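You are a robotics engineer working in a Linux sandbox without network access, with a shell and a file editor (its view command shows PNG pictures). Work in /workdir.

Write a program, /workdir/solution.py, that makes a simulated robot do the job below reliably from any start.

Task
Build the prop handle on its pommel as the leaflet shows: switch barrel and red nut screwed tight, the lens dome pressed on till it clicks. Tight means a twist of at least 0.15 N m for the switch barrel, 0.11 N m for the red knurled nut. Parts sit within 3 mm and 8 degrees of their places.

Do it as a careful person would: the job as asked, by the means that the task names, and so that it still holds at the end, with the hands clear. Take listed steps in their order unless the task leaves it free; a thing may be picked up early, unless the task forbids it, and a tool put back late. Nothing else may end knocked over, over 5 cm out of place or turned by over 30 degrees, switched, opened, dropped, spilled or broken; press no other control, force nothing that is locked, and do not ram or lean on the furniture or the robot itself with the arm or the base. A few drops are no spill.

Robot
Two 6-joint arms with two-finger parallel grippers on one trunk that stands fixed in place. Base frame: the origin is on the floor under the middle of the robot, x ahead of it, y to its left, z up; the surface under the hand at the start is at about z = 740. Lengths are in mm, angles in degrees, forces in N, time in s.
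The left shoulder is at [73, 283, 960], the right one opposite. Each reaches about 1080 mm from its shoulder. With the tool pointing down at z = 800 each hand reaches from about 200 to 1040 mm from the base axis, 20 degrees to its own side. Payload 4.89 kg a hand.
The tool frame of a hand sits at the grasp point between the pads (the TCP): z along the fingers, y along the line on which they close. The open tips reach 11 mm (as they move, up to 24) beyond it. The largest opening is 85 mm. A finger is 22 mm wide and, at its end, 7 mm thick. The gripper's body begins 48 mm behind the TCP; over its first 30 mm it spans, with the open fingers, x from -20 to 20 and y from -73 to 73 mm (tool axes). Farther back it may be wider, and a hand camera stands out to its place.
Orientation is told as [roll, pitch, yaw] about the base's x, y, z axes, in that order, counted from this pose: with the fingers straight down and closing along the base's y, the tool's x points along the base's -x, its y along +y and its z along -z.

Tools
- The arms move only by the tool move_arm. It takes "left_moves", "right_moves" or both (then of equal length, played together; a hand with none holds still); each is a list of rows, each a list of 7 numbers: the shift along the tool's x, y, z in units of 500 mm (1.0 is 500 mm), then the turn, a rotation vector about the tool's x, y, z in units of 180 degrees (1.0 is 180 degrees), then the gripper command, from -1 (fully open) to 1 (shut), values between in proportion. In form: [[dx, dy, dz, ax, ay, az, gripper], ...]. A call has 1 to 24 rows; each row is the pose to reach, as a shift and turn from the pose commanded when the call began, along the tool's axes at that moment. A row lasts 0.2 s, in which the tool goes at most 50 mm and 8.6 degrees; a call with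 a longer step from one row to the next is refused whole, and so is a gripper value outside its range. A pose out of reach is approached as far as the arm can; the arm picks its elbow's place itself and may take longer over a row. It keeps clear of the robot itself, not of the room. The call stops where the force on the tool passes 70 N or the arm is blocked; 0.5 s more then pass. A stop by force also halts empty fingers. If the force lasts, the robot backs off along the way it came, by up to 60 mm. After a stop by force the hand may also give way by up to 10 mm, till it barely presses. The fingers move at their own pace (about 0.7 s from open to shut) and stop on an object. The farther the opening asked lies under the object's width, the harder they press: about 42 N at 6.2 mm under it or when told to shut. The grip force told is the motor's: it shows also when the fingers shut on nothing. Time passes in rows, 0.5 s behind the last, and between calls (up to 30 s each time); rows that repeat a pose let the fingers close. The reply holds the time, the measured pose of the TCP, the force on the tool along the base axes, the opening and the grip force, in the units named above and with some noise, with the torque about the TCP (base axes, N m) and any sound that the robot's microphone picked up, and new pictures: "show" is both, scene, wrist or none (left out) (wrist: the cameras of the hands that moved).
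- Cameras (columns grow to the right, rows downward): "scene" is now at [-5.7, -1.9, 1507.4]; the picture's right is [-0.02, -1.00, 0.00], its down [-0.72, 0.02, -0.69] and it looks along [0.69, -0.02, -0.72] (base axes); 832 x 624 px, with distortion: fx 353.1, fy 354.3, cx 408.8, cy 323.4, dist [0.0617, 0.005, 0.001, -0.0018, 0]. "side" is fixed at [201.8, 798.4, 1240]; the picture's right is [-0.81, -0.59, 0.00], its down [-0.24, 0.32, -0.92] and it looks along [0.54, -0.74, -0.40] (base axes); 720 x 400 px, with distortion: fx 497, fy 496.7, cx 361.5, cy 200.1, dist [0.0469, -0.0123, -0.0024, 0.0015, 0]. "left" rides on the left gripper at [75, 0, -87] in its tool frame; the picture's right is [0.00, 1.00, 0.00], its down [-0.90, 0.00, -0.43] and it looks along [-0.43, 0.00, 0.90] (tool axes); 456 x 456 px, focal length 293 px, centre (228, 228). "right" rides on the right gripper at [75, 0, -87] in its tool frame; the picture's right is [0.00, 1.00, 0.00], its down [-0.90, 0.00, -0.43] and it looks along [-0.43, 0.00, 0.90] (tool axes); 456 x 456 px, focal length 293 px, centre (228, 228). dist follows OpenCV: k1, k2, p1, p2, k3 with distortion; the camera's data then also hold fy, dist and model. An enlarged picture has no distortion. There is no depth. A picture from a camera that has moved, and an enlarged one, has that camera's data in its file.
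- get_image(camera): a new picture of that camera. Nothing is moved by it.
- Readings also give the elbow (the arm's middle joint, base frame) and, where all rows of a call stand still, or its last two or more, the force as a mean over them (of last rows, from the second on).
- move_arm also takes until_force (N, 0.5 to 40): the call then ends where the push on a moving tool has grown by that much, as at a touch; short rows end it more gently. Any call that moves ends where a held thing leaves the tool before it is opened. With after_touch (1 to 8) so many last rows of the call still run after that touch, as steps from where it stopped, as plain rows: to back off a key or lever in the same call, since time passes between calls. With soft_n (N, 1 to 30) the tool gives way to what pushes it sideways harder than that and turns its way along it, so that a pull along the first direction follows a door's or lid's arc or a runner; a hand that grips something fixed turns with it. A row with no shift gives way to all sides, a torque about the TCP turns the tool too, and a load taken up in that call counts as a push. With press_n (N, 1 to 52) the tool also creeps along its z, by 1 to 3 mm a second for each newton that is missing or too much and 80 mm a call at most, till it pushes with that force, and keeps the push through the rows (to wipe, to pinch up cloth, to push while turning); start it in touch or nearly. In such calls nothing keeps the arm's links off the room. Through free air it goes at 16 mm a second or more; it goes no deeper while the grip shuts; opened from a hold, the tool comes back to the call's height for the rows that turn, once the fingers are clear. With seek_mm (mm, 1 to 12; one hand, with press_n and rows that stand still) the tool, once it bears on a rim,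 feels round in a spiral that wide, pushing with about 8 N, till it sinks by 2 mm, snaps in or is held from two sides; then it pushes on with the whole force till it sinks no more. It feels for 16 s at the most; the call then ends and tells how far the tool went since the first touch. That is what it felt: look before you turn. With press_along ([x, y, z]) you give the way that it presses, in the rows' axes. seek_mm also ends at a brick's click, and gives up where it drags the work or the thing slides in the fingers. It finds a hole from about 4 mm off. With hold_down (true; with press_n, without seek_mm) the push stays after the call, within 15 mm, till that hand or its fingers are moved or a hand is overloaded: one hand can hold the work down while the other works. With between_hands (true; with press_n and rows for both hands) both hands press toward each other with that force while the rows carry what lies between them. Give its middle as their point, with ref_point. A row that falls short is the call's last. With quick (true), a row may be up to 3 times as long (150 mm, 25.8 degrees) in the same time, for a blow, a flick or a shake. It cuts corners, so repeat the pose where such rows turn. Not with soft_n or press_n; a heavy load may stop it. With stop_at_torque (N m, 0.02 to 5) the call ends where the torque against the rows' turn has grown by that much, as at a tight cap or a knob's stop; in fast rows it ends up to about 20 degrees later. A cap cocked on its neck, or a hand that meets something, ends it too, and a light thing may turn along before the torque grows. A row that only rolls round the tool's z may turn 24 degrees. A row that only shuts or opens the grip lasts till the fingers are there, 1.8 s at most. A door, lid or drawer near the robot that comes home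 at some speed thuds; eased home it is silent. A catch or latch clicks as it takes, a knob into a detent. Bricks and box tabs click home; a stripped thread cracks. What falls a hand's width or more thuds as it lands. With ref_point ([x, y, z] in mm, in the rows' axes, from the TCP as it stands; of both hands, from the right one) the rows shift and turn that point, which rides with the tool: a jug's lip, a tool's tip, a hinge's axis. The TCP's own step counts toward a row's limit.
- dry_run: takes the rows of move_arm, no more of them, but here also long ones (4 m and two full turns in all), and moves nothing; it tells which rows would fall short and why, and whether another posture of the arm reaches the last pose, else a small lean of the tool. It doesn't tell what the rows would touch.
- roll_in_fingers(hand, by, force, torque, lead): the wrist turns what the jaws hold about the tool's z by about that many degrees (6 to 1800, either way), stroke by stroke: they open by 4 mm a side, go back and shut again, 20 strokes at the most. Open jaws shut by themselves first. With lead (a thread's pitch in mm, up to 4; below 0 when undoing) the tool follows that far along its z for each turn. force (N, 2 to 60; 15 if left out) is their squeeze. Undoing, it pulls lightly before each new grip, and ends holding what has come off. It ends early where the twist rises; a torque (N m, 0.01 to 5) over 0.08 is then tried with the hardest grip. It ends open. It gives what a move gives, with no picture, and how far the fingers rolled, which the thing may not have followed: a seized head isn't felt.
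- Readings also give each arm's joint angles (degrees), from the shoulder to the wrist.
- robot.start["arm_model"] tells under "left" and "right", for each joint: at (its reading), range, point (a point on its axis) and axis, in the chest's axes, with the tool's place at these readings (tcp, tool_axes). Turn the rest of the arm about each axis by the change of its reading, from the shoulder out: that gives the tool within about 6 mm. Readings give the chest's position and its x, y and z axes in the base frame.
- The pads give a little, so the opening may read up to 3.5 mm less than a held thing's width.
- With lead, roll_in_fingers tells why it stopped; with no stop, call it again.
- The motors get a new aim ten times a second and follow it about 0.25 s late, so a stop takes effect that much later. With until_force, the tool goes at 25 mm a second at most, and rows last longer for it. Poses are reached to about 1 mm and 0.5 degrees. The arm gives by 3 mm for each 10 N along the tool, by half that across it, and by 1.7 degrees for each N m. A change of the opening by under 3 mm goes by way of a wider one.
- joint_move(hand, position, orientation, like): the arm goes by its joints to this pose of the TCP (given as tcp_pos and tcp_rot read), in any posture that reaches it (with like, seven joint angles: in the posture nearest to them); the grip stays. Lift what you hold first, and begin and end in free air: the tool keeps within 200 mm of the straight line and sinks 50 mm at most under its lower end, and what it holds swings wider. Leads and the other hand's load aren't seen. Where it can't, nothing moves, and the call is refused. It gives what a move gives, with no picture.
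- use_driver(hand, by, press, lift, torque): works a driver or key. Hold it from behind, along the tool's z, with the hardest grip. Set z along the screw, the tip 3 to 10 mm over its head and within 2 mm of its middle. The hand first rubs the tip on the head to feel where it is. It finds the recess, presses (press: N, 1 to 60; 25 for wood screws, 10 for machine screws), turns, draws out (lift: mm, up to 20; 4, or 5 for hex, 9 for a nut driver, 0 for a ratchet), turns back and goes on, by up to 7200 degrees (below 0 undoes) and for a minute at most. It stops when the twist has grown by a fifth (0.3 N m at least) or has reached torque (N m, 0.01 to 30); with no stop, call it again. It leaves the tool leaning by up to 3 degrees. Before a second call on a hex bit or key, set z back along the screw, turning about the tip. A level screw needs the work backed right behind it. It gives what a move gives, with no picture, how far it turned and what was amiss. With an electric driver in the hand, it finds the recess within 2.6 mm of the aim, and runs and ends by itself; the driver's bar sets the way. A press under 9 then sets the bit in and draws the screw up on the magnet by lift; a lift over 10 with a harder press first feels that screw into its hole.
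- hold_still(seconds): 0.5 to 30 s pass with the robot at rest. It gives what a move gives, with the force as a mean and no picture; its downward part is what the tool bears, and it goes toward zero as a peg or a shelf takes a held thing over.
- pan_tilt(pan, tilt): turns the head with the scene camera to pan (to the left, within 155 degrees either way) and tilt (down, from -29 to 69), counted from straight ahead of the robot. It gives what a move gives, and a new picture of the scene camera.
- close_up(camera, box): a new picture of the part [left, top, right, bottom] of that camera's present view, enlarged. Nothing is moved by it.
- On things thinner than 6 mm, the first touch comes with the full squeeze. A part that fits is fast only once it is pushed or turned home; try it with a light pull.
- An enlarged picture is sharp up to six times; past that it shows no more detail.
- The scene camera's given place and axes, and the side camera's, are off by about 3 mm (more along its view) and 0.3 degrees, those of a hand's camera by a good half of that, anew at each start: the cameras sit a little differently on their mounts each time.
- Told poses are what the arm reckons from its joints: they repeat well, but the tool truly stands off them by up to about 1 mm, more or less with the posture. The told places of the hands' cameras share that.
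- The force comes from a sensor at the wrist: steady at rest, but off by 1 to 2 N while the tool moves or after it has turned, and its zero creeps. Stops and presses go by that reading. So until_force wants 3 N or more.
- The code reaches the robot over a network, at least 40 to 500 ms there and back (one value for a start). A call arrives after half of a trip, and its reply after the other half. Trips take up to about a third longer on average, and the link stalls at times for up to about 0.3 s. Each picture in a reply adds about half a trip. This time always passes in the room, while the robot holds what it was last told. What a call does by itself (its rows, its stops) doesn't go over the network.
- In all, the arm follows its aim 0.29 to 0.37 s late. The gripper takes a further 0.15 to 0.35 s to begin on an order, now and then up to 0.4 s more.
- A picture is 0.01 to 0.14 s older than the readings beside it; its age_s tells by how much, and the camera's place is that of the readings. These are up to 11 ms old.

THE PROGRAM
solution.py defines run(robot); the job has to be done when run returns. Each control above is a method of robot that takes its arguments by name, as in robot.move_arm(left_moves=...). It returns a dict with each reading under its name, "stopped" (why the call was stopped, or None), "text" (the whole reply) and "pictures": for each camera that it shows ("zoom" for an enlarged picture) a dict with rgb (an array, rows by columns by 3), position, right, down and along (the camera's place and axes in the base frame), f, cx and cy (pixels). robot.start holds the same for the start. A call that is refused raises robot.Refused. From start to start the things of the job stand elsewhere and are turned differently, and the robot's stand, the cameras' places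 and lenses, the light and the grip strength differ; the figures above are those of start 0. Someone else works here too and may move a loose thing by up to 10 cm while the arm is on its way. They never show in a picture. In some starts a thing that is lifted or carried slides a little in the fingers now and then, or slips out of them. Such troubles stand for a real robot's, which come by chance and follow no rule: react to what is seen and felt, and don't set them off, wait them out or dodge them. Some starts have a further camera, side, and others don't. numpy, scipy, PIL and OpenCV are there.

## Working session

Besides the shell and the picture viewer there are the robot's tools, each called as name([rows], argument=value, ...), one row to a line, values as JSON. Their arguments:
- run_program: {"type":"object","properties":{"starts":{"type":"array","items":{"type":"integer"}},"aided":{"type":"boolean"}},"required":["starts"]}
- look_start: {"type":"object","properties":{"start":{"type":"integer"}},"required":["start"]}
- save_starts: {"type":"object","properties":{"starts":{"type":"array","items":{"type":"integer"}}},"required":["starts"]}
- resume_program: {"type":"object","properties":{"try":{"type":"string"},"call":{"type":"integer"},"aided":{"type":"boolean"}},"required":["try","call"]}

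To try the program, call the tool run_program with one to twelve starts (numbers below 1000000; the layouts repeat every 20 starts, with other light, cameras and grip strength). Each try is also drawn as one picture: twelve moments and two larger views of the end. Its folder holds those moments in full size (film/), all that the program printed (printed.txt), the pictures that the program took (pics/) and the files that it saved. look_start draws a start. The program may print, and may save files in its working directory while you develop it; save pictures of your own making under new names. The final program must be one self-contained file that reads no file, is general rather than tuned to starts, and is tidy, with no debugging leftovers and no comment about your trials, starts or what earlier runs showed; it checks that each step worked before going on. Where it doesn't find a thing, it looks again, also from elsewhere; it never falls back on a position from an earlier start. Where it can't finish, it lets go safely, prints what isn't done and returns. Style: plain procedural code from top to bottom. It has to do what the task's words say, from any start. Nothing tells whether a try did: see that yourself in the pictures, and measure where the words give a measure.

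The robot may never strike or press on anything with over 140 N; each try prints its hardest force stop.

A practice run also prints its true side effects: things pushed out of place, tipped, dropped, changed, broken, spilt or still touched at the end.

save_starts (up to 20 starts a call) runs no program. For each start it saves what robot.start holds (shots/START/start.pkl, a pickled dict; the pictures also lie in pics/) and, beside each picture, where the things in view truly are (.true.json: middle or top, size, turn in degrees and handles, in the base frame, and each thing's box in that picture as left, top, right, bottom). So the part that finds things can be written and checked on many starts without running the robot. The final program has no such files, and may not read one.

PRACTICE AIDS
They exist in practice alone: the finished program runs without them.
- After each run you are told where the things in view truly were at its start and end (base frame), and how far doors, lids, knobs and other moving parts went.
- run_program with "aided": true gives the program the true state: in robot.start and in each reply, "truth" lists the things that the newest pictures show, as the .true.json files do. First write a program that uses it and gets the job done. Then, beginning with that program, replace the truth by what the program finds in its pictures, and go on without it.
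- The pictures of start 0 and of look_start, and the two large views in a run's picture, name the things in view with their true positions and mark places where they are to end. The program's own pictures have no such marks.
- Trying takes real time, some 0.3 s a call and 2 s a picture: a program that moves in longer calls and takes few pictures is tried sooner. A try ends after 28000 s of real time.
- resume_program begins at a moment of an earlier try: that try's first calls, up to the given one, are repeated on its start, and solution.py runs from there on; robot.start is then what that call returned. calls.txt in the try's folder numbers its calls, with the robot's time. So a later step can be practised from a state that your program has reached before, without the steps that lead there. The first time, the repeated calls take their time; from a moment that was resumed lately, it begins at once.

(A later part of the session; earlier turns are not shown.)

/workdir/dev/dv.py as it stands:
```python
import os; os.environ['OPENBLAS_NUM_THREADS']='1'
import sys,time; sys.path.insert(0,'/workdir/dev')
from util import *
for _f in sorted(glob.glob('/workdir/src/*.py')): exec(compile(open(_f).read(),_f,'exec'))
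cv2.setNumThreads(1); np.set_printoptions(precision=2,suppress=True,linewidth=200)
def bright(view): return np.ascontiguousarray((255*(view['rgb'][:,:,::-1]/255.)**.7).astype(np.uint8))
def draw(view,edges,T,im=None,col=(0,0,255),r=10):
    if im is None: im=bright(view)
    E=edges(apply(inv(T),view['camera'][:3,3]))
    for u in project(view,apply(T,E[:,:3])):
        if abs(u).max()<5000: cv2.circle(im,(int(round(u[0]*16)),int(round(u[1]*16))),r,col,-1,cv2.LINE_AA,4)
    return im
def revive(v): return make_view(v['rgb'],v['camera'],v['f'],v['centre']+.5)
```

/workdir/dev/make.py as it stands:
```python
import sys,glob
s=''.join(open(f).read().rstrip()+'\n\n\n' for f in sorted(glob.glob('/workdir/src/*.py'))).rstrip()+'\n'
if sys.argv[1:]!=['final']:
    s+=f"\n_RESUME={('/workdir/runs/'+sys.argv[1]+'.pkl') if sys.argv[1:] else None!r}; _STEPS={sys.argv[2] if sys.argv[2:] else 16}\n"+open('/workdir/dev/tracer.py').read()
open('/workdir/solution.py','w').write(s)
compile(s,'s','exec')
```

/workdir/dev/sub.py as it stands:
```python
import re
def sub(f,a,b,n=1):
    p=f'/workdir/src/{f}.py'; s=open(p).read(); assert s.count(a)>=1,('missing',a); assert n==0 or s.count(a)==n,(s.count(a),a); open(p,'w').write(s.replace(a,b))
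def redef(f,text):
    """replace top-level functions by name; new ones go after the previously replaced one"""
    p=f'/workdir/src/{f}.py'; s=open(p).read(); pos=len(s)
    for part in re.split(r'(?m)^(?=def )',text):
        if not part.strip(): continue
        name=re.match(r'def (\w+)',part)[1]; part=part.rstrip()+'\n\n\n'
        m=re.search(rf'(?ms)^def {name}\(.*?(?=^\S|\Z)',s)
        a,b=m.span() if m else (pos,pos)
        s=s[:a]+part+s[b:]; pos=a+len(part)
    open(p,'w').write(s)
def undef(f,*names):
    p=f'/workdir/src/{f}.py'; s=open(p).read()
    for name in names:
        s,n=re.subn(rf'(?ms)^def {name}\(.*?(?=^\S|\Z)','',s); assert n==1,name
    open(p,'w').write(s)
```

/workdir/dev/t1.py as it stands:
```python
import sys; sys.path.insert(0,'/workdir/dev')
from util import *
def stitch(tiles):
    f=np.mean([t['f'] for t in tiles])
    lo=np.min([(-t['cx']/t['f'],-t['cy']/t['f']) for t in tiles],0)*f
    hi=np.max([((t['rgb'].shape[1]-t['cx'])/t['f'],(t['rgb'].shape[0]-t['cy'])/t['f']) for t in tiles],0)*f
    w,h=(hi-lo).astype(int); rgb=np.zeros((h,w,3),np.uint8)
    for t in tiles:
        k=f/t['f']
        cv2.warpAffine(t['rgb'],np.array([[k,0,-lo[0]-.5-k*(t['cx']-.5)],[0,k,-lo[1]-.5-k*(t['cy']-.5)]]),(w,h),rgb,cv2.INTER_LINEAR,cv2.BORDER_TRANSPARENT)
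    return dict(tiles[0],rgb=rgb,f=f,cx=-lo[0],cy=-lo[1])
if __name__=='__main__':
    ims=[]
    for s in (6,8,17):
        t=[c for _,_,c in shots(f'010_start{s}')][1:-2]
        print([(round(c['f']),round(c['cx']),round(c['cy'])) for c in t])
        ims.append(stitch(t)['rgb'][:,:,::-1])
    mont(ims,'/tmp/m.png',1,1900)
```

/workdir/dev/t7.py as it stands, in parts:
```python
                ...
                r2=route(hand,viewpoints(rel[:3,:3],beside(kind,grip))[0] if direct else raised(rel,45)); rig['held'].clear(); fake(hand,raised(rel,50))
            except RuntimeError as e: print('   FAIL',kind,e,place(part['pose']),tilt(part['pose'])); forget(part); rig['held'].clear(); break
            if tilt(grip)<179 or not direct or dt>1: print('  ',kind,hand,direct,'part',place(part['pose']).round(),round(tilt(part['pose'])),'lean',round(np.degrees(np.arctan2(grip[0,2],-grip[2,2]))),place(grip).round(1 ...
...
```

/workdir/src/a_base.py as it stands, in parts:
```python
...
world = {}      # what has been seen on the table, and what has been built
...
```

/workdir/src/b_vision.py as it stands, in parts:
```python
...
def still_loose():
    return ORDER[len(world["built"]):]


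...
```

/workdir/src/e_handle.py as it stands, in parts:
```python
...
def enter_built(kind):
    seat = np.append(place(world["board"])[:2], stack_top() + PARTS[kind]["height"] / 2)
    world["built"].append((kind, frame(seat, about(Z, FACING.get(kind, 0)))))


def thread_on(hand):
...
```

```bash
cd /workdir/dev && python - <<'E'
from sub import *
sub('e_handle','''FACING.get(kind, 0)))))
''','''FACING.get(kind, 0)))))
    world["loose"] = [part for part in world["loose"] if part["kind"] in still_loose()]
''')
E
sed -i 's/except RuntimeError as e/except (RuntimeError,TypeError) as e/' t7.py
(python t7.py 7 9 12 > /tmp/a.txt 2>&1 &  python t7.py 17 19 > /tmp/b.txt 2>&1; wait); cat /tmp/a.txt /tmp/b.txt; python make.py
```

```text
start 7 [737.5  48.  740. ] []
   leather grip ring left True part [631. 109. 760.] 0 lean 12 [-0.2  0.  17.9] [-14. -10.  -7. -35.] [-16. -10.  -7. -36.] 2 2 0.1s
   green light ring right True part [ 553. -283.  754.] 39 lean 12 [ 3.  -0.  21.5] [  6.  26. -11.  49.] [22. -6. 11. 61.] 2 2 0.0s
   FAIL flared emitter cannot unpack non-iterable NoneType object [839.56  77.03 760.07] 138.97787515195728
start 9 [ 637.5 -102.   740. ] [('belt collar', [739.0, 224.0, 756.0], 0.48)]
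   FAIL belt collar cannot unpack non-iterable NoneType object [ 789.16 -481.16  757.72] 89.49513538956462
   lens dome right True part [ 722. -217.  764.] 52 lean 24 [-1.1 -0.  17.7] [ 10.  26. -12.  24.] [ 13. -22.   9.  22.] 2 2 0.1s
start 12 [737.5  48.  740. ] []
   brass spacer left True part [731. 414. 752.] 31 lean -12 [ 3.  -0.  20.7] [ 19.  -4. -19. -57.] [-21.  10.   6. -30.] 1 1 0.0s
   blue guard right True part [849. -81. 751.] 18 lean -12 [-0.1  0.  18.5] [ 12.  -6.   7. -19.] [ 24.  12.   3. -15.] 1 2 0.0s
start 17 [737.5  48.  740. ] [('belt collar', [785.0, 32.0, 767.0], 0.33)]
   brass spacer left True part [556. 320. 753.] 38 lean 12 [-0.   0.  21.7] [ 5. 25. -2.  1.] [-18. -12.  -2.  -8.] 1 1 0.0s
   leather grip ring left True part [848. 318. 755.] 26 lean -12 [ 0.2  0.  17.9] [  1. -14.   4. -13.] [-19.  12.   2.  -9.] 1 1 0.0s
   flared emitter right True part [823.  29. 760.] 0 lean 12 [-0.8  0.  22.2] [18. -5. 11. 67.] [22. -4. 11. 71.] 1 2 0.1s
start 19 [687.5  48.  740. ] []
   brass spacer right True part [505. -20. 751.] 26 lean 24 [ 0.   0.  20.7] [ 35.  -0. -13.  -2.] [ 23. -21.  13.  30.] 1 2 0.1s
   switch barrel right False part [ 471. -262.  758.] 89 lean 72 [-39.9   0.   26.7] [ 12.  15. -13.   9.] [ 11. -45.  64.  42.] 1 2 0.0s
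   white ring right True part [ 610. -324.  750.] 25 lean -12 [ 3.   0.  21.3] [-11.  -3.  13.  78.] [29.  9. -8. 39.] 1 2 0.1s
   lens dome right True part [692. -11. 760.] 0 lean -12 [-4.  -0.  20.2] [ 19.   6.  10. -60.] [ 23.   7.  10. -56.] 2 2 1.7s
```

run_program(starts=[2,6])

```text
start 2: the program ran to its end; ended at 909 s after 475 calls; force stops 0; side effects: none; picture: runs/012_start2/film.png
truly, at the start (base frame, mm): belt collar middle [571.0, 354.0, 745.0], turned 16.0 degrees; leather grip ring middle [776.0, -130.0, 760.0], turned 103.0 degrees; brass spacer middle [634.0, 220.0, 755.0], turned 144.0 degrees; leather grip ring middle [552.0, 97.0, 760.0], turned -39.0 degrees; brass spacer middle [469.0, -89.0, 744.0], turned -90.0 degrees; leather grip ring middle [754.0, 169.0, 760.0], turned 106.0 degrees; brass spacer middle [763.0, 16.0, 755.0], turned 11.0 degrees; leather grip ring middle [647.0, 109.0, 760.0], turned 69.0 degrees; blue guard middle [591.0, -92.0, 755.0], turned -140.0 degrees; green light ring middle [481.0, -299.0, 744.0], turned -72.0 degrees; finned neck middle [579.0, -431.0, 747.0], turned -62.0 degrees; white ring middle [690.0, -115.0, 755.0], turned -65.0 degrees; flared emitter middle [654.0, -365.0, 760.0], turned -165.0 degrees; switch barrel middle [761.0, -210.0, 806.0], turned -79.0 degrees; red knurled nut middle [657.0, -194.0, 757.0], turned -142.0 degrees; green lens dome middle [724.0, -424.0, 753.0], turned -69.0 degrees
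truly, at the end (base frame, mm): belt collar middle [688.0, -58.0, 780.0], turned -90.0 degrees; leather grip ring middle [689.0, -52.0, 794.0], turned 110.0 degrees; brass spacer middle [687.0, -53.0, 833.0], turned 112.0 degrees; leather grip ring middle [689.0, -53.0, 846.0], turned -53.0 degrees; brass spacer middle [689.0, -52.0, 859.0], turned -102.0 degrees; leather grip ring middle [688.0, -54.0, 820.0], turned 88.0 degrees; brass spacer middle [688.0, -52.0, 807.0], turned 9.0 degrees; leather grip ring middle [689.0, -52.0, 872.0], turned 54.0 degrees; blue guard middle [688.0, -53.0, 885.0], turned -148.0 degrees; green light ring middle [688.0, -52.0, 933.0], turned -101.0 degrees; finned neck middle [688.0, -53.0, 945.0], turned -14.0 degrees; white ring middle [690.0, -115.0, 755.0], turned -65.0 degrees; flared emitter middle [654.0, -365.0, 760.0], turned -165.0 degrees; switch barrel middle [687.0, -54.0, 944.0], turned -51.0 degrees; red knurled nut middle [657.0, -194.0, 757.0], turned -142.0 degrees; green lens dome middle [724.0, -425.0, 753.0], turned -72.0 degrees
At the switch barrel: the left arm fell short.
At the green light ring: the right arm was stopped: stopped in row 9 (right hand): the held thing left the tool; the commanded pose is now the measured one.
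At the white ring: the right arm fell short.
At the white ring: the right arm fell short.
At the white ring: the right arm fell short.
At the white ring: the right arm fell short.
At the white ring: the right arm fell short.
At the white ring: the right arm fell short.
At the white ring: the right arm fell short.
At the white ring: the right arm fell short.
Not done: white ring, flared emitter, red knurled nut, lens dome.

start 6: the program ran to its end; ended at 2057 s after 1250 calls; force stops 0; side effects: none; picture: runs/012_start6/film.png
truly, at the start (base frame, mm): belt collar middle [480.0, 401.0, 756.0], turned -168.0 degrees; leather grip ring middle [624.0, 221.0, 760.0], turned 28.0 degrees; brass spacer middle [721.0, 257.0, 755.0], turned -135.0 degrees; leather grip ring middle [578.0, 157.0, 760.0], turned 103.0 degrees; brass spacer middle [750.0, 1.0, 750.0], turned -107.0 degrees; leather grip ring middle [702.0, 320.0, 760.0], turned 47.0 degrees; brass spacer middle [484.0, 176.0, 755.0], turned -112.0 degrees; leather grip ring middle [646.0, 448.0, 749.0], turned -109.0 degrees; blue guard middle [739.0, -315.0, 753.0], turned -117.0 degrees; green light ring middle [749.0, -77.0, 751.0], turned -106.0 degrees; finned neck middle [449.0, 66.0, 754.0], turned -140.0 degrees; white ring middle [542.0, -311.0, 755.0], turned 76.0 degrees; flared emitter middle [730.0, 120.0, 760.0], turned 32.0 degrees; switch barrel middle [499.0, -12.0, 806.0], turned 40.0 degrees; red knurled nut middle [489.0, -309.0, 757.0], turned -147.0 degrees; green lens dome middle [462.0, 123.0, 759.0], turned -30.0 degrees
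truly, at the end (base frame, mm): belt collar middle [638.0, 42.0, 780.0], turned -92.0 degrees; leather grip ring middle [639.0, 48.0, 872.0], turned 4.0 degrees; brass spacer middle [638.0, 48.0, 807.0], turned -168.0 degrees; leather grip ring middle [638.0, 47.0, 846.0], turned 94.0 degrees; brass spacer middle [638.0, 48.0, 859.0], turned -117.0 degrees; leather grip ring middle [638.0, 48.0, 820.0], turned 13.0 degrees; brass spacer middle [639.0, 48.0, 833.0], turned -126.0 degrees; leather grip ring middle [638.0, 48.0, 794.0], turned -159.0 degrees; blue guard middle [638.0, 47.0, 885.0], turned -74.0 degrees; green light ring middle [639.0, 48.0, 933.0], turned -101.0 degrees; finned neck middle [639.0, 47.0, 944.0], turned -171.0 degrees; white ring middle [639.0, 48.0, 955.0], turned 103.0 degrees; flared emitter middle [638.0, 48.0, 968.0], turned 13.0 degrees; switch barrel middle [637.0, 47.0, 944.0], turned -71.0 degrees; red knurled nut middle [638.0, 48.0, 983.0], turned -151.0 degrees; green lens dome middle [638.0, 48.0, 1000.0], turned -34.0 degrees
At the brass spacer: the brass spacer is not where it was seen.
At the switch barrel: the right arm fell short.
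At the switch barrel: the left arm fell short.
At the red knurled nut: the red knurled nut does not get tight.
At the red knurled nut: the red knurled nut does not get tight.
At the lens dome: the left arm fell short.
At the lens dome: the left arm fell short.
At the lens dome: the left arm fell short.
At the lens dome: the left arm fell short.
At the lens dome: the left arm fell short.
At the lens dome: the left arm fell short.
At the lens dome: the left arm fell short.
At the lens dome: the left arm fell short.
Not done: lens dome.
```

```bash
cd /workdir; head -c 9000 runs/012_start2/trace.txt | cut -c1-210
```

```text
   0    0.0  start
   1    0.0  fit (#None) (<1.1 1.3 -2.7 t0.1 y0> 0.95) d [ 1.14  1.3  -2.67]
   3    3.1  fit (#None) (<1.1 1.3 -2.6 t0.1 y0> 0.94) d [ 1.14  1.32 -2.62]
   4    3.1  fit (#None) (<0.1 1.9 2.2 t0.1 y-0> 0.91) d [0.07 1.92 2.15]
   6    6.6  fit (#None) (<0.1 1.9 2.1 t0.1 y-0> 0.91) d [0.07 1.93 2.14]
  10    8.5  fit (#10) (<687.2 -51.8 738.6 t0.2 y-0> 0.89) d [ 1.21 -1.75 -1.42]
  14   16.1  fit (#12 #14) (<688.8 -52.1 898.6 t0.0 y0> 0.40) d [ 1.55 -0.39  0.77]
  14   16.1  clear_hands
  15   20.0  survey
  19   21.3   fit (#19) (<687.2 -51.7 738.6 t0.2 y-0> 0.89) d [-1.52  0.41 -0.79]
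  19   21.3   fit (#19) (<825.0 -230.8 739.4 t0.0 y-9> 0.43) d [-48.14 -27.93   0.  ]
  19   21.3   fit (#19) (<838.3 -146.0 739.4 t0.0 y-8> 0.42) d [-35.11   6.89   0.  ]
  19   21.3   fit (#19) (<848.5 -74.2 739.4 t0.0 y-8> 0.52) d [-25.06  28.62   0.  ]
  19   21.3   fit (#19) (<861.1 -73.4 739.4 t0.0 y-8> 0.51) d [-12.64 -20.58   0.  ]
  19   21.3   fit (#19) (<861.5 16.2 739.4 t0.0 y-8> 0.94) d [-12.44  19.02   0.  ]
  19   21.3   fit (#19) (<861.5 16.2 739.4 t0.0 y-8> 0.94) d [-12.63 -30.98   0.  ]
  19   21.3   fit (#19) (<874.0 103.6 739.4 t0.0 y-8> 0.36) d [-0.33  6.42  0.  ]
  19   21.3   parts bra[763, 16]t0:0.89 bra[636, 220]t0:0.88 bra[470, -89]t0:0.86 blu[592, -92]t0:0.84 red[657, -194]t0:0.84 len[722, -421]t47:0.84 lea[775, -130]t0:0.81 gre[482, -299]t0:0.81 fin[579, -431]t0:0
  19   21.3  state
  19   21.3  build belt collar
  19   21.3   pick (belt collar <567.1 352.8 744.4 t0.0 y17> 0.67)
  19   21.3    plan (left <567.1 352.8 764.0 t0.0v y-173> True) grip <0.0 0.0 19.7 t0.0v y170> [8. 0. 0. 1.] 0.1s
  22   41.3    recognise #22 belt collar -> (<564.9 352.4 744.4 t0.0 y16> 0.75)
  22   41.3    recognise #22 belt collar -> (<564.9 352.4 744.4 t0.0 y16> 0.75)
  22   41.3    recognise #22 flared emitter -> (<571.7 353.1 719.6 t0.0 y-82> 0.42)
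  22   41.3    recognise #22 leather grip ring -> (<562.5 352.2 748.4 t0.0 y-82> 0.27)
  22   41.3    recognise #22 white ring -> (<565.7 352.5 743.4 t0.0 y-82> 0.26)
  22   41.3    recognise #22 finned neck -> (<563.2 352.0 746.4 t0.0 y-38> 0.65)
  22   41.3    plan (left <564.9 352.4 764.0 t0.0v y-174> True) grip <0.0 0.0 19.7 t0.0v y170> [8. 0. 0. 1.] 0.1s
  24   48.0    feel 0 <564.6 352.2 763.7 t0.4v y-174> err [-0.27 -0.22 -0.31] F [-0.2 -0.2  0. ]
  25   49.8    grip 35.2 27.9 F [-0.3  0.   0. ]
  26   51.7   thread_on left
  26   51.7    line_up left
  31   59.4     fit (#29 #31) (<688.0 -52.7 898.7 t0.1 y-0> 0.71) d [-0.81 -0.51  0.11]
  31   59.4     look_in_hand left
  32   59.4      fit (#32) (<655.0 -56.6 922.1 t6.1 y-90> 0.78) d [-0.07  0.53  1.62]
  32   59.4      fit (#32) (<655.0 -56.5 922.1 t6.1 y-90> 0.78) d [-0.06  0.58  1.69]
  35   66.8    feel 0 <687.6 -53.1 911.8 t0.2v y81> err [-0.28 -0.24  0.2 ] F [-0.2  0.2 -0.5]
  36   70.1    feel 0 <687.9 -53.2 854.7 t0.2v y80> err [ 0.02 -0.34  0.1 ] F [ 0.3  0.  -0.3]
  38   73.9   inspect left
  40   77.7    fit (#40) (<687.1 -51.1 782.7 t0.4 y-90> 0.72) d [-1.7   1.04  3.33]
  40   77.7    find_marker #40 belt collar -> (<687.1 -51.1 782.7 t0.4 y-86> 0.82)
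  40   77.7   reach_in 3.90
  43   87.8    feel 0 <684.9 -41.5 799.0 t29.9v y109> err [-0.16 -0.15 -0.12] F [0.2 0.1 0.1]
  44   90.1   grip 35.6 27.6 F [0.1 0.1 0. ]
  47   95.3   inspect left
  50   99.9    fit (#50) (<687.7 -51.5 782.2 t0.4 y-86> 0.71) d [-1.02  0.65  2.88]
  50   99.9    find_marker #50 belt collar -> (<687.7 -51.5 782.2 t0.4 y-90> 0.85)
  50   99.9  state
  50   99.9  build leather grip ring
  50   99.9   pick (leather grip ring <775.4 -130.2 759.4 t0.0 y-109> 0.81)
  50   99.9    plan (right <775.4 -130.2 777.3 t0.0v y-149> True) grip <0.0 0.0 17.9 t0.0v y-40> [ 12.   0.   0. -19.] 0.1s
  54  110.0    recognise #54 leather grip ring -> (<776.2 -130.1 759.4 t0.0 y-56> 0.79)
  54  110.0    recognise #54 leather grip ring -> (<776.2 -130.1 759.4 t0.0 y-56> 0.79)
  54  110.0    recognise #54 brass spacer -> (<779.6 -127.7 754.4 t0.0 y-56> 0.60)
  54  110.0    plan (right <776.2 -130.1 777.3 t0.0v y-146> True) grip <0.0 0.0 17.9 t0.0v y-90> [ 12.   0.   0. -22.] 0.1s
  56  115.4    feel 0 <776.4 -129.9 777.0 t0.2v y-146> err [ 0.17  0.2  -0.28] F [ 0.1  0.3 -0.2]
  57  117.8    grip 33.2 28.0 F [ 0.4  0.1 -0.1]
  58  119.7   thread_on right
  58  119.7    line_up right
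  63  125.8     fit (#61 #63) (<688.7 -51.9 898.2 t0.0 y0> 0.61) d [-0.04  0.22 -0.35]
  63  125.8     look_in_hand right
  64  125.8      fit (#64) (<710.8 -68.6 931.0 t5.7 y-50> 0.62) d [-0.68 -0.48  1.34]
  64  125.8      fit (#64) (<710.8 -68.6 931.0 t5.7 y-50> 0.62) d [-0.72 -0.51  1.4 ]
  67  133.0    feel 0 <689.1 -51.5 913.1 t0.6v y-140> err [-0.18 -0.17 -0.25] F [0.3 0.  0.1]
  68  136.3    feel 0 <689.3 -51.6 854.8 t0.5v y-140> err [ 0.02 -0.27  0.45] F [0.  0.1 0.1]
  70  139.9   inspect right
  72  142.2    fit (#72) (<688.3 -51.9 796.4 t0.2 y0> 0.65) d [-0.48  0.25  3.03]
  72  142.2  state
  72  142.2  build brass spacer
  72  142.2   pick (brass spacer <763.3 15.5 754.4 t0.0 y-77> 0.89)
  72  142.2    plan (right <763.3 15.5 775.1 t0.0v y-177> True) grip <0.0 0.0 20.7 t0.0v y-100> [22.  0.  0. 20.] 0.1s
  75  146.8    recognise #75 brass spacer -> (<763.7 15.8 754.4 t0.0 y-86> 0.69)
  75  146.8    recognise #75 brass spacer -> (<763.7 15.8 754.4 t0.0 y-86> 0.69)
  75  146.8    recognise #75 leather grip ring -> (<760.6 15.6 759.4 t0.0 y-86> 0.24)
  75  146.8    plan (right <763.7 15.8 775.1 t0.0v y-176> True) grip <0.0 -0.0 20.7 t0.0v y-90> [22.  0.  0. 18.] 0.1s
  77  152.5    feel 0 <763.6 15.8 775.5 t0.1v y-176> err [-0.08 -0.03  0.43] F [ 0.  -0.1  0. ]
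  78  154.4    grip 34.8 28.2 F [0.3 0.  2.5]
  79  156.1   thread_on right
  79  156.1    line_up right
  84  161.4     fit (#82 #84) (<688.5 -52.2 899.0 t0.0 y-0> 0.53) d [-0.25 -0.05  0.5 ]
  84  161.4     look_in_hand right
  85  161.4      fit (#85) (<696.5 -81.3 924.2 t6.1 y-90> 0.76) d [-0.13 -0.01  0.58]
  85  161.4      fit (#85) (<696.4 -81.3 924.2 t6.1 y-90> 0.76) d [-0.16 -0.01  0.61]
  88  168.7    feel 0 <688.4 -51.9 914.2 t0.4v y180> err [-0.06  0.3   0.29] F [ 0.2  0.6 -0.3]
  89  172.3    feel 0 <688.6 -51.9 854.0 t0.4v y180> err [0.14 0.3  0.09] F [-0.5 -0.2 -0.7]
  91  175.9   inspect right
  93  177.6    fit (#93) (<688.6 -51.8 807.2 t0.1 y-0> 0.67) d [-0.13  0.31  0.87]
  93  177.6  state
  93  177.6  build leather grip ring
  93  177.6   pick (leather grip ring <755.0 168.5 759.4 t0.0 y-77> 0.80)
  93  177.6    plan (left <755.0 168.5 777.3 t0.0v y163> True) grip <0.0 0.0 17.9 t0.0v y-120> [-9.  0.  0.  8.] 0.1s
  97  187.3    recognise #97 leather grip ring -> (<754.7 168.7 759.4 t0.0 y-107> 0.76)
  97  187.3    recognise #97 leather grip ring -> (<754.7 168.7 759.4 t0.0 y-107> 0.76)
  97  187.3    recognise #97 brass spacer -> (<758.5 167.6 754.4 t0.0 y-33> 0.66)
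  97  187.3    plan (left <754.7 168.7 777.3 t0.0v y163> True) grip <0.0 0.0 17.9 t0.0v y-90> [-9.  0.  0.  7.] 0.1s
  99  192.7    feel 0 <754.7 168.5 777.2 t0.4v y163> err [-0.03 -0.21 -0.08] F [-0.4  0.3  0.1]
 100  194.6    grip 32.8 27.9 F [-0.3  0.1 -0.3]
 101  196.6   thread_on left
 101  196.6    line_up left
 105  200.9     fit (#103 #105) (<688.8 -52.4 898.4 t0.0 y0> 0.58) d [ 0.07 -0.24 -0.19]
 105  200.9     look_in_hand left
 106  200.9      fit (#106) (<678.5 -81.9 927.8 t6.1 y-120> 0.68) d [-0.96  0.46  1.41]
 106  200.9      fit (#106) (<678.4 -81.9 927.8 t6.1 y-120> 0.68) d [-1.    0.48  1.46]
 109  208.2    feel 0 <689.6 -52.8 913.8 t0.7v y150> err [0.03 0.07 0.2 ] F [ 0.2 -0.2  0. ]
 110  211.6    feel 0 <689.3 -52.8 854.2 t0.7v y150> err [-0.27  0.07 -0.4 ] F [ 0.2 -0.3  0.2]
 112  215.2   inspect left
 114  217.3    fit (#114) (<687.8 -53.0 822.4 t0.2 y-0> 0.57) d [-1.   -0.87  3.02]
 114  217.3  state
 114  217.3  build brass spacer
 114  217.3   pick (brass spacer <635.9 220.1 754.4 t0.0 y-83> 0.88)
 114  217.3    plan (left <635.9 220.1 775.1 t0.0v y-163> True) grip <0.0 -0.0 20.7 t0.0v y-80> [ -6.   0.   0. -23.] 0.1s
 118  224.4    recognise #118 brass spacer -> (<634.6 220.1 754.4 t0.0 y-72> 0.68)
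 118  224.4    recognise #118 brass spacer -> (<634.6 220.1 754.4 t0.0 y-72> 0.68)
 118  224.4    recognise #118 leather grip ring -> (<631.2 218.7 759.4 t0.0 y-72> 0.26)
 118  224.4    plan (left <634.6 220.1 775.1 t0.0v y-162> True) grip <0.0 -0.0 20.7 t0.0v y-90> [ -6.   0.   0. -24.] 0.1s
 120  229.7    feel 0 <634.8 220.6 775.2 t0.2v y-163> err [0.17 0.53 0.13] F [-0.1 -0.2  0.4]
 121  232.0    grip 34.4 27.5 F [-0.7  0.2  2.6]
 122  233.7   thread_on left
 122  233.7    line_up left
 126  238.3     fit (#124 #126) (<688.2 -52.2 899.1 t0.0 y0> 0.66) d [-0.54 -0.08  0.57]
 126  238.3     look_in_hand left
 127  238.3      fit (#127) (<690.4 -82.3 923.6 t5.9 y-100> 0.77) d [-0.02  0.04  0.48]
 127  238.3      fit (#127) (<690.4 -
```

```bash
cd /workdir && sed -n '/build switch/,/build finned/p' runs/012_start2/trace.txt | grep -v -E "recognise|state" | cut -c1-200 | head -90; grep -B4 '!!' runs/012_start2/trace.txt | tail -14 | cut -c1-250
```

```text
 221  402.9  build switch barrel
 221  402.9   pick (switch barrel <762.2 -209.0 770.4 t0.0 y-106> 0.66)
 221  402.9    plan (right <762.2 -209.0 851.4 t0.0v y-136> True) grip <0.0 0.0 81.1 t0.0v y-30> [  6.   0.   0. -38.] 0.0s
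 225  412.2    find_marker #225 switch barrel -> (<763.3 -209.2 770.4 t0.0 y-169> 0.46)
 225  412.2    plan (right <763.3 -209.2 851.4 t0.0v y-139> True) grip <-0.0 0.0 81.1 t0.0v y30> [  6.   0.   0. -35.] 0.0s
 227  418.1    feel 0 <763.2 -208.9 851.0 t0.1v y-138> err [-0.1   0.25 -0.44] F [-0.1 -0.3  0.2]
 228  419.8    grip 7.6 27.9 F [-0.2 -0.6 -0.1]
 229  421.7   thread_on right
 229  421.7    line_up right
 235  429.0     fit (#233 #235) (<688.4 -52.1 898.0 t0.0 y0> 0.55) d [-0.32  0.07 -0.56]
 235  429.0     look_in_hand right
 236  429.0      fit (#236) (<707.0 -73.4 940.4 t5.4 y-179> 0.57) d [-0.18 -0.1  -0.31]
 236  429.0      fit (#236) (<707.0 -73.4 940.3 t5.4 y-179> 0.57) d [-0.16 -0.09 -0.4 ]
 240  437.7    feel 3.89 <688.6 -52.5 993.9 t0.4v y-150> err [ 0.26 -0.28  3.87] F [0.2 0.4 0.2]
 241  439.4    press 6  [688.8, -52.4, 993.9] [-0.4, -0.3, 6.0]
 242  442.7     press 6  [689.3, -52.5, 993.7] [-0.1, -1.3, 4.1]
 243  446.0     press 6  [688.9, -52.0, 993.4] [0.3, -2.7, 5.0]
 243  446.0    wind True <688.9 -52.0 993.4 t0.2v y35> F [ 0.3 -2.7  5. ] -0.04
 245  449.9   run_down right switch barrel
 249  456.9    fit (#247 #249) (<688.4 -52.4 1004.4 t0.0 y0> 0.53) d [-0.38 -0.27  3.  ]
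 252  464.2    feel 0 <688.7 -52.4 994.8 t0.1v y-161> err [0.32 0.02 0.45] F [0.2 0.1 0.4]
 254  468.4    grip 7.6 27.6 F [-0.6  1.5 -1.4]
 256  476.4    wind False <688.4 -52.1 993.0 t0.2v y40> F [ 0.8 -2.   1.5] -0.06
 259  483.0   inspect right
 261  484.9    fit (#261) (<688.3 -52.2 911.9 t0.1 y-180> 0.69) d [-0.51 -0.02  3.56]
 261  484.9    find_marker #261 switch barrel -> (<688.3 -52.2 911.9 t0.1 y-180> 0)
 263  488.5    fit (#263) (<688.0 -52.2 911.2 t0.3 y180> 0.70) d [-0.74 -0.04  2.82]
 263  488.5    find_marker #263 switch barrel -> (<688.0 -52.2 911.2 t0.3 y180> 0)
 265  493.9    fit (#265) (<688.4 -52.6 911.3 t0.3 y-180> 0.64) d [-0.38 -0.49  2.9 ]
 265  493.9    find_marker #265 switch barrel -> (<688.4 -52.6 911.3 t0.3 y-180> 0)
 268  502.1    fit (#268) (<687.7 -52.1 911.8 t0.2 y180> 0.80) d [-1.03  0.03  3.43]
 268  502.1    find_marker #268 switch barrel -> (<687.7 -52.1 911.8 t0.2 y19> 0.27)
 271  512.0    fit (#271) (<687.7 -52.8 911.3 t0.2 y180> 0.63) d [-1.05 -0.71  2.91]
 271  512.0    find_marker #271 switch barrel -> (<687.7 -52.8 911.3 t0.2 y46> 0.53)
 271  512.0   reach_in 50
 275  527.1    feel 0 <692.6 -46.5 920.4 t30.2v y-119> err [0.72 0.04 0.94] F [0.3 0.4 0. ]
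 277  531.2    grip 35.2 27.9 F [-0.3  0.2  0.1]
 299  566.9   tighten False [-0.03, -0.04, 0.05, -0.03, -0.04, -0.04, -0.03, -0.03, -0.06, -0.0, -0.06, -0.07, -0.02, -0.05, -0.04, -0.05, -0.06, -0.03, -0.07, -0.02, -0.0, -0.0, -0.0, -0.07]
 300  568.3   >> left hand out of reach, approached as far as the arm can: row 2 (row 2: joint 3 at its end (1 is at the shoulder); short by 22.0 mm and 0.0 degrees)
 300  568.3   !! build RuntimeError('the left arm fell short')
 300  568.3  clear_hands
 302  573.8  survey
 306  575.1   fit (#306) (<687.3 -51.8 738.6 t0.2 y-0> 0.88) d [-1.42  0.32 -0.77]
 306  575.1   parts red[657, -194]t0:0.84 gre[482, -299]t0:0.81 fla[654, -365]t0:0.81 fin[579, -431]t0:0.80 len[722, -422]t49:0.79 whi[690, -115]t0:0.76
 306  575.1  build switch barrel
 306  575.1   run_down right switch barrel
 310  584.8    fit (#308 #310) (<688.0 -52.4 1003.9 t0.0 y-0> 0.53) d [-0.74 -0.29  2.53]
 312  590.4    feel 0 <688.4 -52.3 994.1 t0.3v y-160> err [0.38 0.13 0.22] F [0.1 0.5 0.5]
 314  594.8    grip 7.6 27.8 F [-0.7  1.2 -1.1]
 316  601.4    wind True <687.8 -52.9 992.7 t0.2v y39> F [ 1.8 -2.1  1.2] -0.05
 320  609.9    grip 7.2 27.8 F [-0.9  0.7 -1.3]
 322  616.9    wind True <688.1 -52.7 991.9 t0.2v y39> F [ 1.5 -2.   1.6] -0.08
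 326  625.6    grip 7.6 28.5 F [-0.6  1.4 -0.7]
 327  629.4    wind False <687.7 -52.8 991.8 t0.1v y-161> F [ 1.7 -1.4  1.2] -0.02
 330  633.9   inspect right
 332  635.8    fit (#332) (<688.3 -52.3 909.0 t0.1 y46> 0.69) d [-0.47 -0.15  0.62]
 332  635.8    find_marker #332 switch barrel -> (<688.3 -52.3 909.0 t0.1 y46> 0)
 334  639.3    fit (#334) (<688.2 -52.2 908.7 t0.2 y46> 0.66) d [-0.6  -0.02  0.39]
 334  639.3    find_marker #334 switch barrel -> (<688.2 -52.2 908.7 t0.2 y-76> 0.57)
 334  639.3   reach_in 50
 337  648.1    feel 0 <687.9 -59.1 919.2 t29.6v y-91> err [-0.75 -0.54 -0.26] F [ 0.6 -0.9  0. ]
 339  652.3    grip 35.6 27.2 F [-0.3 -0.8  0. ]
 361  687.7   tighten False [0.05, 0.09, 0.1, 0.07, 0.03, 0.07, 0.07, 0.1, 0.13, 0.11, 0.1, 0.14, 0.14, 0.1, 0.09, 0.14, 0.12, 0.13, 0.14, 0.13, 0.12, 0.17, 0.17, 0.07]
 362  689.6   run_down right switch barrel
 367  695.7    fit (#365 #367) (<688.7 -52.6 999.5 t0.0 y-0> 0.55) d [-0.05 -0.47 -1.88]
 370  703.2    feel 0 <688.7 -53.0 990.0 t0.0v y-160> err [-0.01 -0.39  0.52] F [-0.3  0.9  0.4]
 372  707.5    grip 7.6 26.8 F [-1.1  2.3 -1.1]
 374  714.6    wind False <688.7 -52.5 988.6 t0.1v y40> F [ 0.7 -1.5  1.5] -0.07
 377  720.4   inspect right
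 380  723.6    fit (#380) (<688.6 -52.4 908.6 t0.2 y-76> 0.61) d [-0.18 -0.26  0.3 ]
 380  723.6    find_marker #380 switch barrel -> (<688.6 -52.4 908.6 t0.2 y-135> 0.52)
 380  723.6   reach_in 50
 384  734.2    feel 0 <682.7 -54.8 919.6 t30.0v y-150> err [-0.53  0.58  0.14] F [-0.3  0.1  0. ]
 386  737.6    grip 35.6 27.3 F [0.  0.5 0.3]
 393  749.0   tighten True [-0.01, 0.13, 0.18, 0.22, 0.21, 0.2, 0.28, 0.28, 0.06]
 394  750.9  build green light ring
 394  750.9   pick (green light ring <481.5 -298.7 743.9 t0.0 y-122> 0.81)
 394  750.9    plan (right <481.5 -298.7 764.2 t0.0v y168> True) grip <0.0 -0.0 20.3 t0.0v y-70> [-2.  0.  0. 10.] 0.1s
 397  755.6    plan (right <481.5 -299.5 764.2 t0.0v y172> True) grip <-0.0 0.0 20.3 t0.0v y-130> [-2.  0.  0.  6.] 0.1s
 399  761.1    feel 0 <481.4 -299.6 763.0 t0.1v y172> err [-0.06 -0.13 -1.18] F [0.  0.4 0.3]
 400  763.0    grip 34.4 27.4 F [-0.6  0.1  0. ]
 401  765.0   thread_on right
 401  765.0    line_up right
 402  767.6     >> stopped in row 9 (right hand): the held thing left the tool; the commanded pose is now the measured one
 402  767.6     !! line_up RuntimeError('the right arm was stopped: stopped in row 9 (right hand): the held thing left the tool; the commanded pose is now the measured one')
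 402  767.6  clear_hands
 404  772.5  survey
 408  773.8   fit (#408) (<687.5 -51.9 738.6 t0.2 y-0> 0.88) d [-1.3   0.26 -0.74]
 408  773.8   parts red[657, -194]t0:0.83 len[722, -422]t48:0.81 fla[654, -365]t0:0.81 gre[483, -208]t0:0.81 fin[579, -431]t0:0.79 whi[690, -115]t0:0.77
 408  773.8  build green light ring
 465  881.7  build white ring
 465  881.7   pick (white ring <690.3 -115.2 754.4 t0.0 y-99> 0.76)
 465  881.7    plan (right <692.0 -124.0 775.7 t0.0v y-79> True) grip <-9.0 0.0 21.3 t0.0v y20> [ 14.   0.   0. -86.] 0.1s
 467  891.1    !! pick RuntimeError('the right arm fell short')
 467  891.1  clear_hands
 468  894.9   !! clear_hands RuntimeError('the right arm fell short')
--
 473  897.6  state
 473  897.6  build white ring
 473  897.6   pick (white ring <690.4 -115.2 754.4 t0.0 y-99> 0.76)
 473  897.6    plan (right <690.4 -124.2 775.7 t0.0v y-89> True) grip <-9.0 0.0 21.3 t0.0v y10> [ 14.   0.   0. -76.] 0.1s
 474  905.1    !! pick RuntimeError('the right arm fell short')
 474  905.1  clear_hands
 475  908.7   !! clear_hands RuntimeError('the right arm fell short')
```

```bash
cd /workdir && sed -n '463,475p' runs/012_start2/calls.txt | cut -c1-300; ls runs/012_start2 | grep -v -E '^v0|^state'; grep -E "wind|tighten|find_marker|!!|>>|build [srl][we][idn]|press" runs/012_start6/trace.txt | cut -c1-230 | head -75
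```

```text
463 882.2 s close_up
464 882.7 s close_up
465 883.2 s close_up
466 887.4 s move_arm
467 891.1 s move_arm
468 894.9 s move_arm
469 896.2 s move_arm
470 897.6 s pan_tilt
471 898.1 s close_up
472 898.6 s close_up
473 899.0 s close_up
474 905.1 s move_arm
475 908.7 s move_arm
calls.txt
data.pkl
film
film.png
pics
printed.txt
solution.py
trace.txt
  40   69.9    find_marker #40 belt collar -> (<636.2 48.3 782.3 t0.5 y-90> 0.86)
  63  107.5    !! pick RuntimeError('the brass spacer is not where it was seen')
 215  352.7  build switch barrel
 218  357.4    find_marker #218 switch barrel -> (<498.1 -9.7 770.3 t0.0 y-70> 0.22)
 222  368.2    find_marker #222 switch barrel -> (<496.9 -10.6 770.3 t0.0 y138> 0)
 225  377.1    find_marker #225 switch barrel -> (<498.3 -10.1 770.3 t0.0 y-53> 0)
 227  382.3    find_marker #227 switch barrel -> (<497.7 -9.7 770.3 t0.0 y-48> 0.39)
 242  407.9    press 6  [638.7, 47.4, 993.9] [-0.9, -0.4, 5.8]
 243  412.5     press 6  [639.6, 47.5, 993.5] [-2.1, 4.6, 3.9]
 243  412.5    wind True <639.6 47.5 993.5 t0.9v y44> F [-2.1  4.6  3.9] -0.01
 257  440.6    wind False <638.4 47.3 992.5 t0.1v y158> F [0.2 0.  0.3] -0.01
 262  446.9    find_marker #262 switch barrel -> (<638.0 47.5 911.3 t0.5 y-121> 0.19)
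 264  450.2    find_marker #264 switch barrel -> (<637.6 48.0 911.7 t0.4 y-117> 0.56)
 291  496.1   tighten False [0.04, 0.06, 0.02, 0.08, 0.08, 0.07, 0.1, 0.07, 0.11, 0.1, 0.15, 0.13, 0.19, 0.17, 0.18, 0.18, 0.2, 0.21, 0.24, 0.25, 0.25, 0.26, 0.26, 0.25]
 303  515.4    wind False <638.0 46.9 991.4 t0.2v y-42> F [0.  0.1 0. ] -0.02
 308  522.7    find_marker #308 switch barrel -> (<637.6 47.4 911.4 t0.5 y-161> 0.57)
 335  565.7   tighten False [0.02, 0.04, 0.01, 0.04, 0.04, 0.04, -0.02, 0.02, 0.07, 0.02, 0.05, 0.03, 0.02, 0.06, 0.06, 0.05, 0.02, 0.04, 0.05, 0.06, 0.02, 0.04, 0.04, -0.01]
 348  589.6    wind False <637.7 47.7 992.5 t0.1v y157> F [-0.1  0.   0.2] -0.02
 353  596.8    find_marker #353 switch barrel -> (<637.8 47.3 911.1 t0.4 y-161> 0)
 355  600.1    find_marker #355 switch barrel -> (<637.5 47.6 910.8 t0.3 y-161> 0)
 357  605.3    find_marker #357 switch barrel -> (<637.2 46.6 911.0 t0.3 y-161> 0)
 360  613.1    find_marker #360 switch barrel -> (<637.4 47.4 911.6 t0.1 y-4> 0.62)
 388  663.8   tighten False [0.11, 0.08, 0.09, 0.07, 0.1, 0.12, 0.12, 0.16, 0.09, 0.12, 0.12, 0.12, 0.09, 0.11, 0.08, 0.11, 0.09, 0.13, 0.11, 0.13, 0.09, 0.11, 0.11, 0.08]
 389  665.6   !! build RuntimeError('the right arm fell short')
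 394  670.0  build switch barrel
 403  688.1    wind False <637.3 47.8 992.3 t0.3v y-43> F [ 0.5 -0.4  0.5] -0.01
 408  695.6    find_marker #408 switch barrel -> (<637.4 47.2 911.1 t0.3 y-4> 0)
 410  699.0    find_marker #410 switch barrel -> (<637.2 47.7 910.6 t0.4 y-40> 0.22)
 412  704.2    find_marker #412 switch barrel -> (<637.1 46.7 910.7 t0.3 y-4> 0)
 415  711.9    find_marker #415 switch barrel -> (<636.7 47.7 911.1 t0.1 y-47> 0.51)
 442  758.8   tighten False [0.04, 0.07, 0.06, 0.06, 0.05, 0.07, 0.07, 0.09, 0.04, 0.08, 0.11, 0.06, 0.08, 0.07, 0.07, 0.04, 0.05, 0.05, 0.02, 0.05, 0.03, 0.04, 0.04, 0.01]
 454  782.4    wind False <637.5 47.2 990.1 t0.0v y156> F [-0.5  0.5  0.8] -0.02
 459  788.4    find_marker #459 switch barrel -> (<637.3 47.0 910.0 t0.4 y-47> 0)
 461  791.7    find_marker #461 switch barrel -> (<637.0 47.8 909.9 t0.3 y-47> 0)
 463  796.9    find_marker #463 switch barrel -> (<636.8 46.8 910.2 t0.3 y108> 0.56)
 490  839.9   tighten False [-0.02, -0.02, -0.09, -0.08, -0.04, 0.02, 0.01, 0.02, 0.04, 0.04, 0.04, 0.02, 0.03, 0.03, 0.06, 0.07, 0.09, 0.11, 0.07, 0.1, 0.08, 0.11, 0.11, 0.07]
 503  866.4    wind False <638.2 47.2 990.4 t0.0v y-1> F [1.8 3.7 3.7] 0.09
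 509  874.6    find_marker #509 switch barrel -> (<637.5 47.5 908.8 t0.4 y127> 0.17)
 511  878.0    find_marker #511 switch barrel -> (<637.5 47.9 909.1 t0.3 y108> 0)
 513  883.2    find_marker #513 switch barrel -> (<637.1 47.2 908.9 t0.3 y106> 0.57)
 540  926.4   tighten False [0.06, 0.04, 0.02, 0.03, 0.04, -0.0, 0.04, 0.01, -0.03, 0.03, 0.05, 0.07, 0.07, 0.08, 0.1, 0.08, 0.1, 0.06, 0.09, 0.08, 0.12, 0.1, 0.1, 0.07]
 541  928.1   !! build RuntimeError('the left arm fell short')
 546  933.3  build switch barrel
 557  959.2    wind True <638.4 47.6 988.5 t0.2v y-1> F [2.6 3.8 3.9] 0.13
 563  971.6    wind False <637.8 47.1 988.3 t0.1v y158> F [0.1 0.2 1.4] -0.06
 569  978.8    find_marker #569 switch barrel -> (<637.5 47.6 907.9 t0.4 y-138> 0.49)
 582 1003.6   tighten True [-0.01, 0.11, 0.05, 0.1, 0.15, 0.21, 0.21, 0.3, 0.3, 0.04]
 670 1148.7  build red knurled nut
 702 1207.8    wind False <637.4 47.8 1010.8 t0.4v y102> F [0.5 2.3 2.1] 0.04
 738 1260.4   tighten False [0.0, 0.03, 0.03, 0.02, 0.03, 0.02, 0.03, 0.02, 0.04, 0.04, 0.05, 0.06, 0.05, 0.05, 0.06, 0.06, 0.05, 0.06, 0.07, 0.07, 0.07, 0.08, 0.07, 0.07, 0.08, 0.08, 0.09, 0.09, 0.08, 0.11, 0.09, 0.1, 0.1, 0.07]
 751 1285.3    wind True <638.1 47.4 1008.9 t0.2v y-1> F [1.6 3.2 3.8] 0.12
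 756 1294.4    wind False <637.8 47.0 1008.7 t0.1v y-42> F [-0.1  0.4  0.2] -0.02
 792 1346.6   tighten False [0.18, 0.2, 0.2, 0.19, 0.21, 0.2, 0.22, 0.22, 0.22, 0.22, 0.21, 0.21, 0.23, 0.23, 0.22, 0.23, 0.23, 0.23, 0.23, 0.24, 0.24, 0.23, 0.24, 0.25, 0.26, 0.26, 0.25, 0.26, 0.26, 0.26, 0.26, 0.26, 0.26, 0.25]
 804 1368.5    wind False <637.8 47.2 1007.9 t0.1v y158> F [2.3 4.5 5.3] 0.16
 840 1419.1   tighten False [0.17, 0.19, 0.18, 0.19, 0.2, 0.21, 0.21, 0.2, 0.22, 0.21, 0.22, 0.22, 0.22, 0.21, 0.22, 0.23, 0.23, 0.23, 0.22, 0.24, 0.24, 0.23, 0.24, 0.24, 0.24, 0.25, 0.25, 0.26, 0.25, 0.26, 0.26, 0.25, 0.25, 0.24]
 852 1437.7    wind False <638.1 47.6 1009.0 t0.2v y-43> F [-0.2 -0.2 -0.3] -0.01
 888 1491.3   tighten False [0.17, 0.19, 0.21, 0.21, 0.2, 0.21, 0.21, 0.21, 0.21, 0.22, 0.21, 0.23, 0.23, 0.23, 0.22, 0.24, 0.22, 0.24, 0.24, 0.24, 0.24, 0.25, 0.25, 0.26, 0.26, 0.24, 0.26, 0.26, 0.25, 0.25, 0.26, 0.27, 0.27, 0.25
 891 1496.3   !! build RuntimeError('the red knurled nut does not get tight')
 896 1500.7  build red knurled nut
 906 1523.2    wind True <638.6 47.8 1007.1 t0.4v y-2> F [1.  3.  3.3] 0.11
 912 1537.7    wind True <638.2 47.4 1006.1 t0.4v y-1> F [1.5 3.6 3.8] 0.14
 917 1547.4    wind False <638.1 46.7 1005.5 t0.1v y-73> F [0.1 0.3 0.7] 0.01
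 953 1599.6   tighten False [0.17, 0.19, 0.2, 0.21, 0.21, 0.21, 0.21, 0.21, 0.21, 0.22, 0.23, 0.22, 0.22, 0.23, 0.22, 0.24, 0.23, 0.23, 0.25, 0.25, 0.25, 0.25, 0.24, 0.25, 0.25, 0.25, 0.25, 0.26, 0.26, 0.26, 0.26, 0.26, 0.26, 0.25
 965 1620.0    wind False <638.6 47.2 1005.2 t0.1v y-124> F [1.3 2.1 2.3] 0.06
1001 1673.6   tighten False [0.17, 0.18, 0.2, 0.19, 0.19, 0.2, 0.22, 0.21, 0.2, 0.21, 0.23, 0.21, 0.23, 0.23, 0.21, 0.22, 0.23, 0.23, 0.23, 0.25, 0.24, 0.25, 0.25, 0.25, 0.25, 0.25, 0.25, 0.26, 0.25, 0.25, 0.26, 0.26, 0.26, 0.25]
1013 1692.4    wind False <637.6 47.1 1005.2 t0.2v y-59> F [ 0.7 -0.1  0.1] -0.01
1049 1745.2   tighten False [0.19, 0.19, 0.2, 0.21, 0.2, 0.22, 0.2, 0.21, 0.22, 0.23, 0.22, 0.22, 0.22, 0.22, 0.19, 0.22, 0.25, 0.23, 0.23, 0.24, 0.24, 0.25, 0.26, 0.26, 0.24, 0.26, 0.27, 0.27, 0.26, 0.27, 0.27, 0.27, 0.27, 0.25]
1062 1767.4    wind False <638.2 47.6 1004.7 t0.1v y158> F [-1.1  0.   0. ] 0.0
1098 1820.0   tighten False [0.02, 0.03, 0.03, 0.04, 0.04, 0.05, 0.04, 0.04, 0.04, 0.05, 0.06, 0.05, 0.06, 0.07, 0.08, 0.05, 0.07, 0.07, 0.08, 0.07, 0.08, 0.09, 0.09, 0.09, 0.08, 0.1, 0.1, 0.11, 0.1, 0.1, 0.11, 0.11, 0.11, 0.09]
1101 1825.0   !! build RuntimeError('the red knurled nut does not get tight')
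1106 1829.4  build red knurled nut
1116 1849.5    wind False <638.3 47.4 1003.7 t0.3v y158> F [-0.4 -0.3  0.2] -0.1
1131 1871.2   tighten True [0.01, 0.08, 0.04, 0.05, 0.18, 0.22, 0.22, 0.22, 0.25, 0.25, 0.28, 0.28, 0.04]
1134 1874.9  build lens dome
1151 1902.0     >> heard: snap
```

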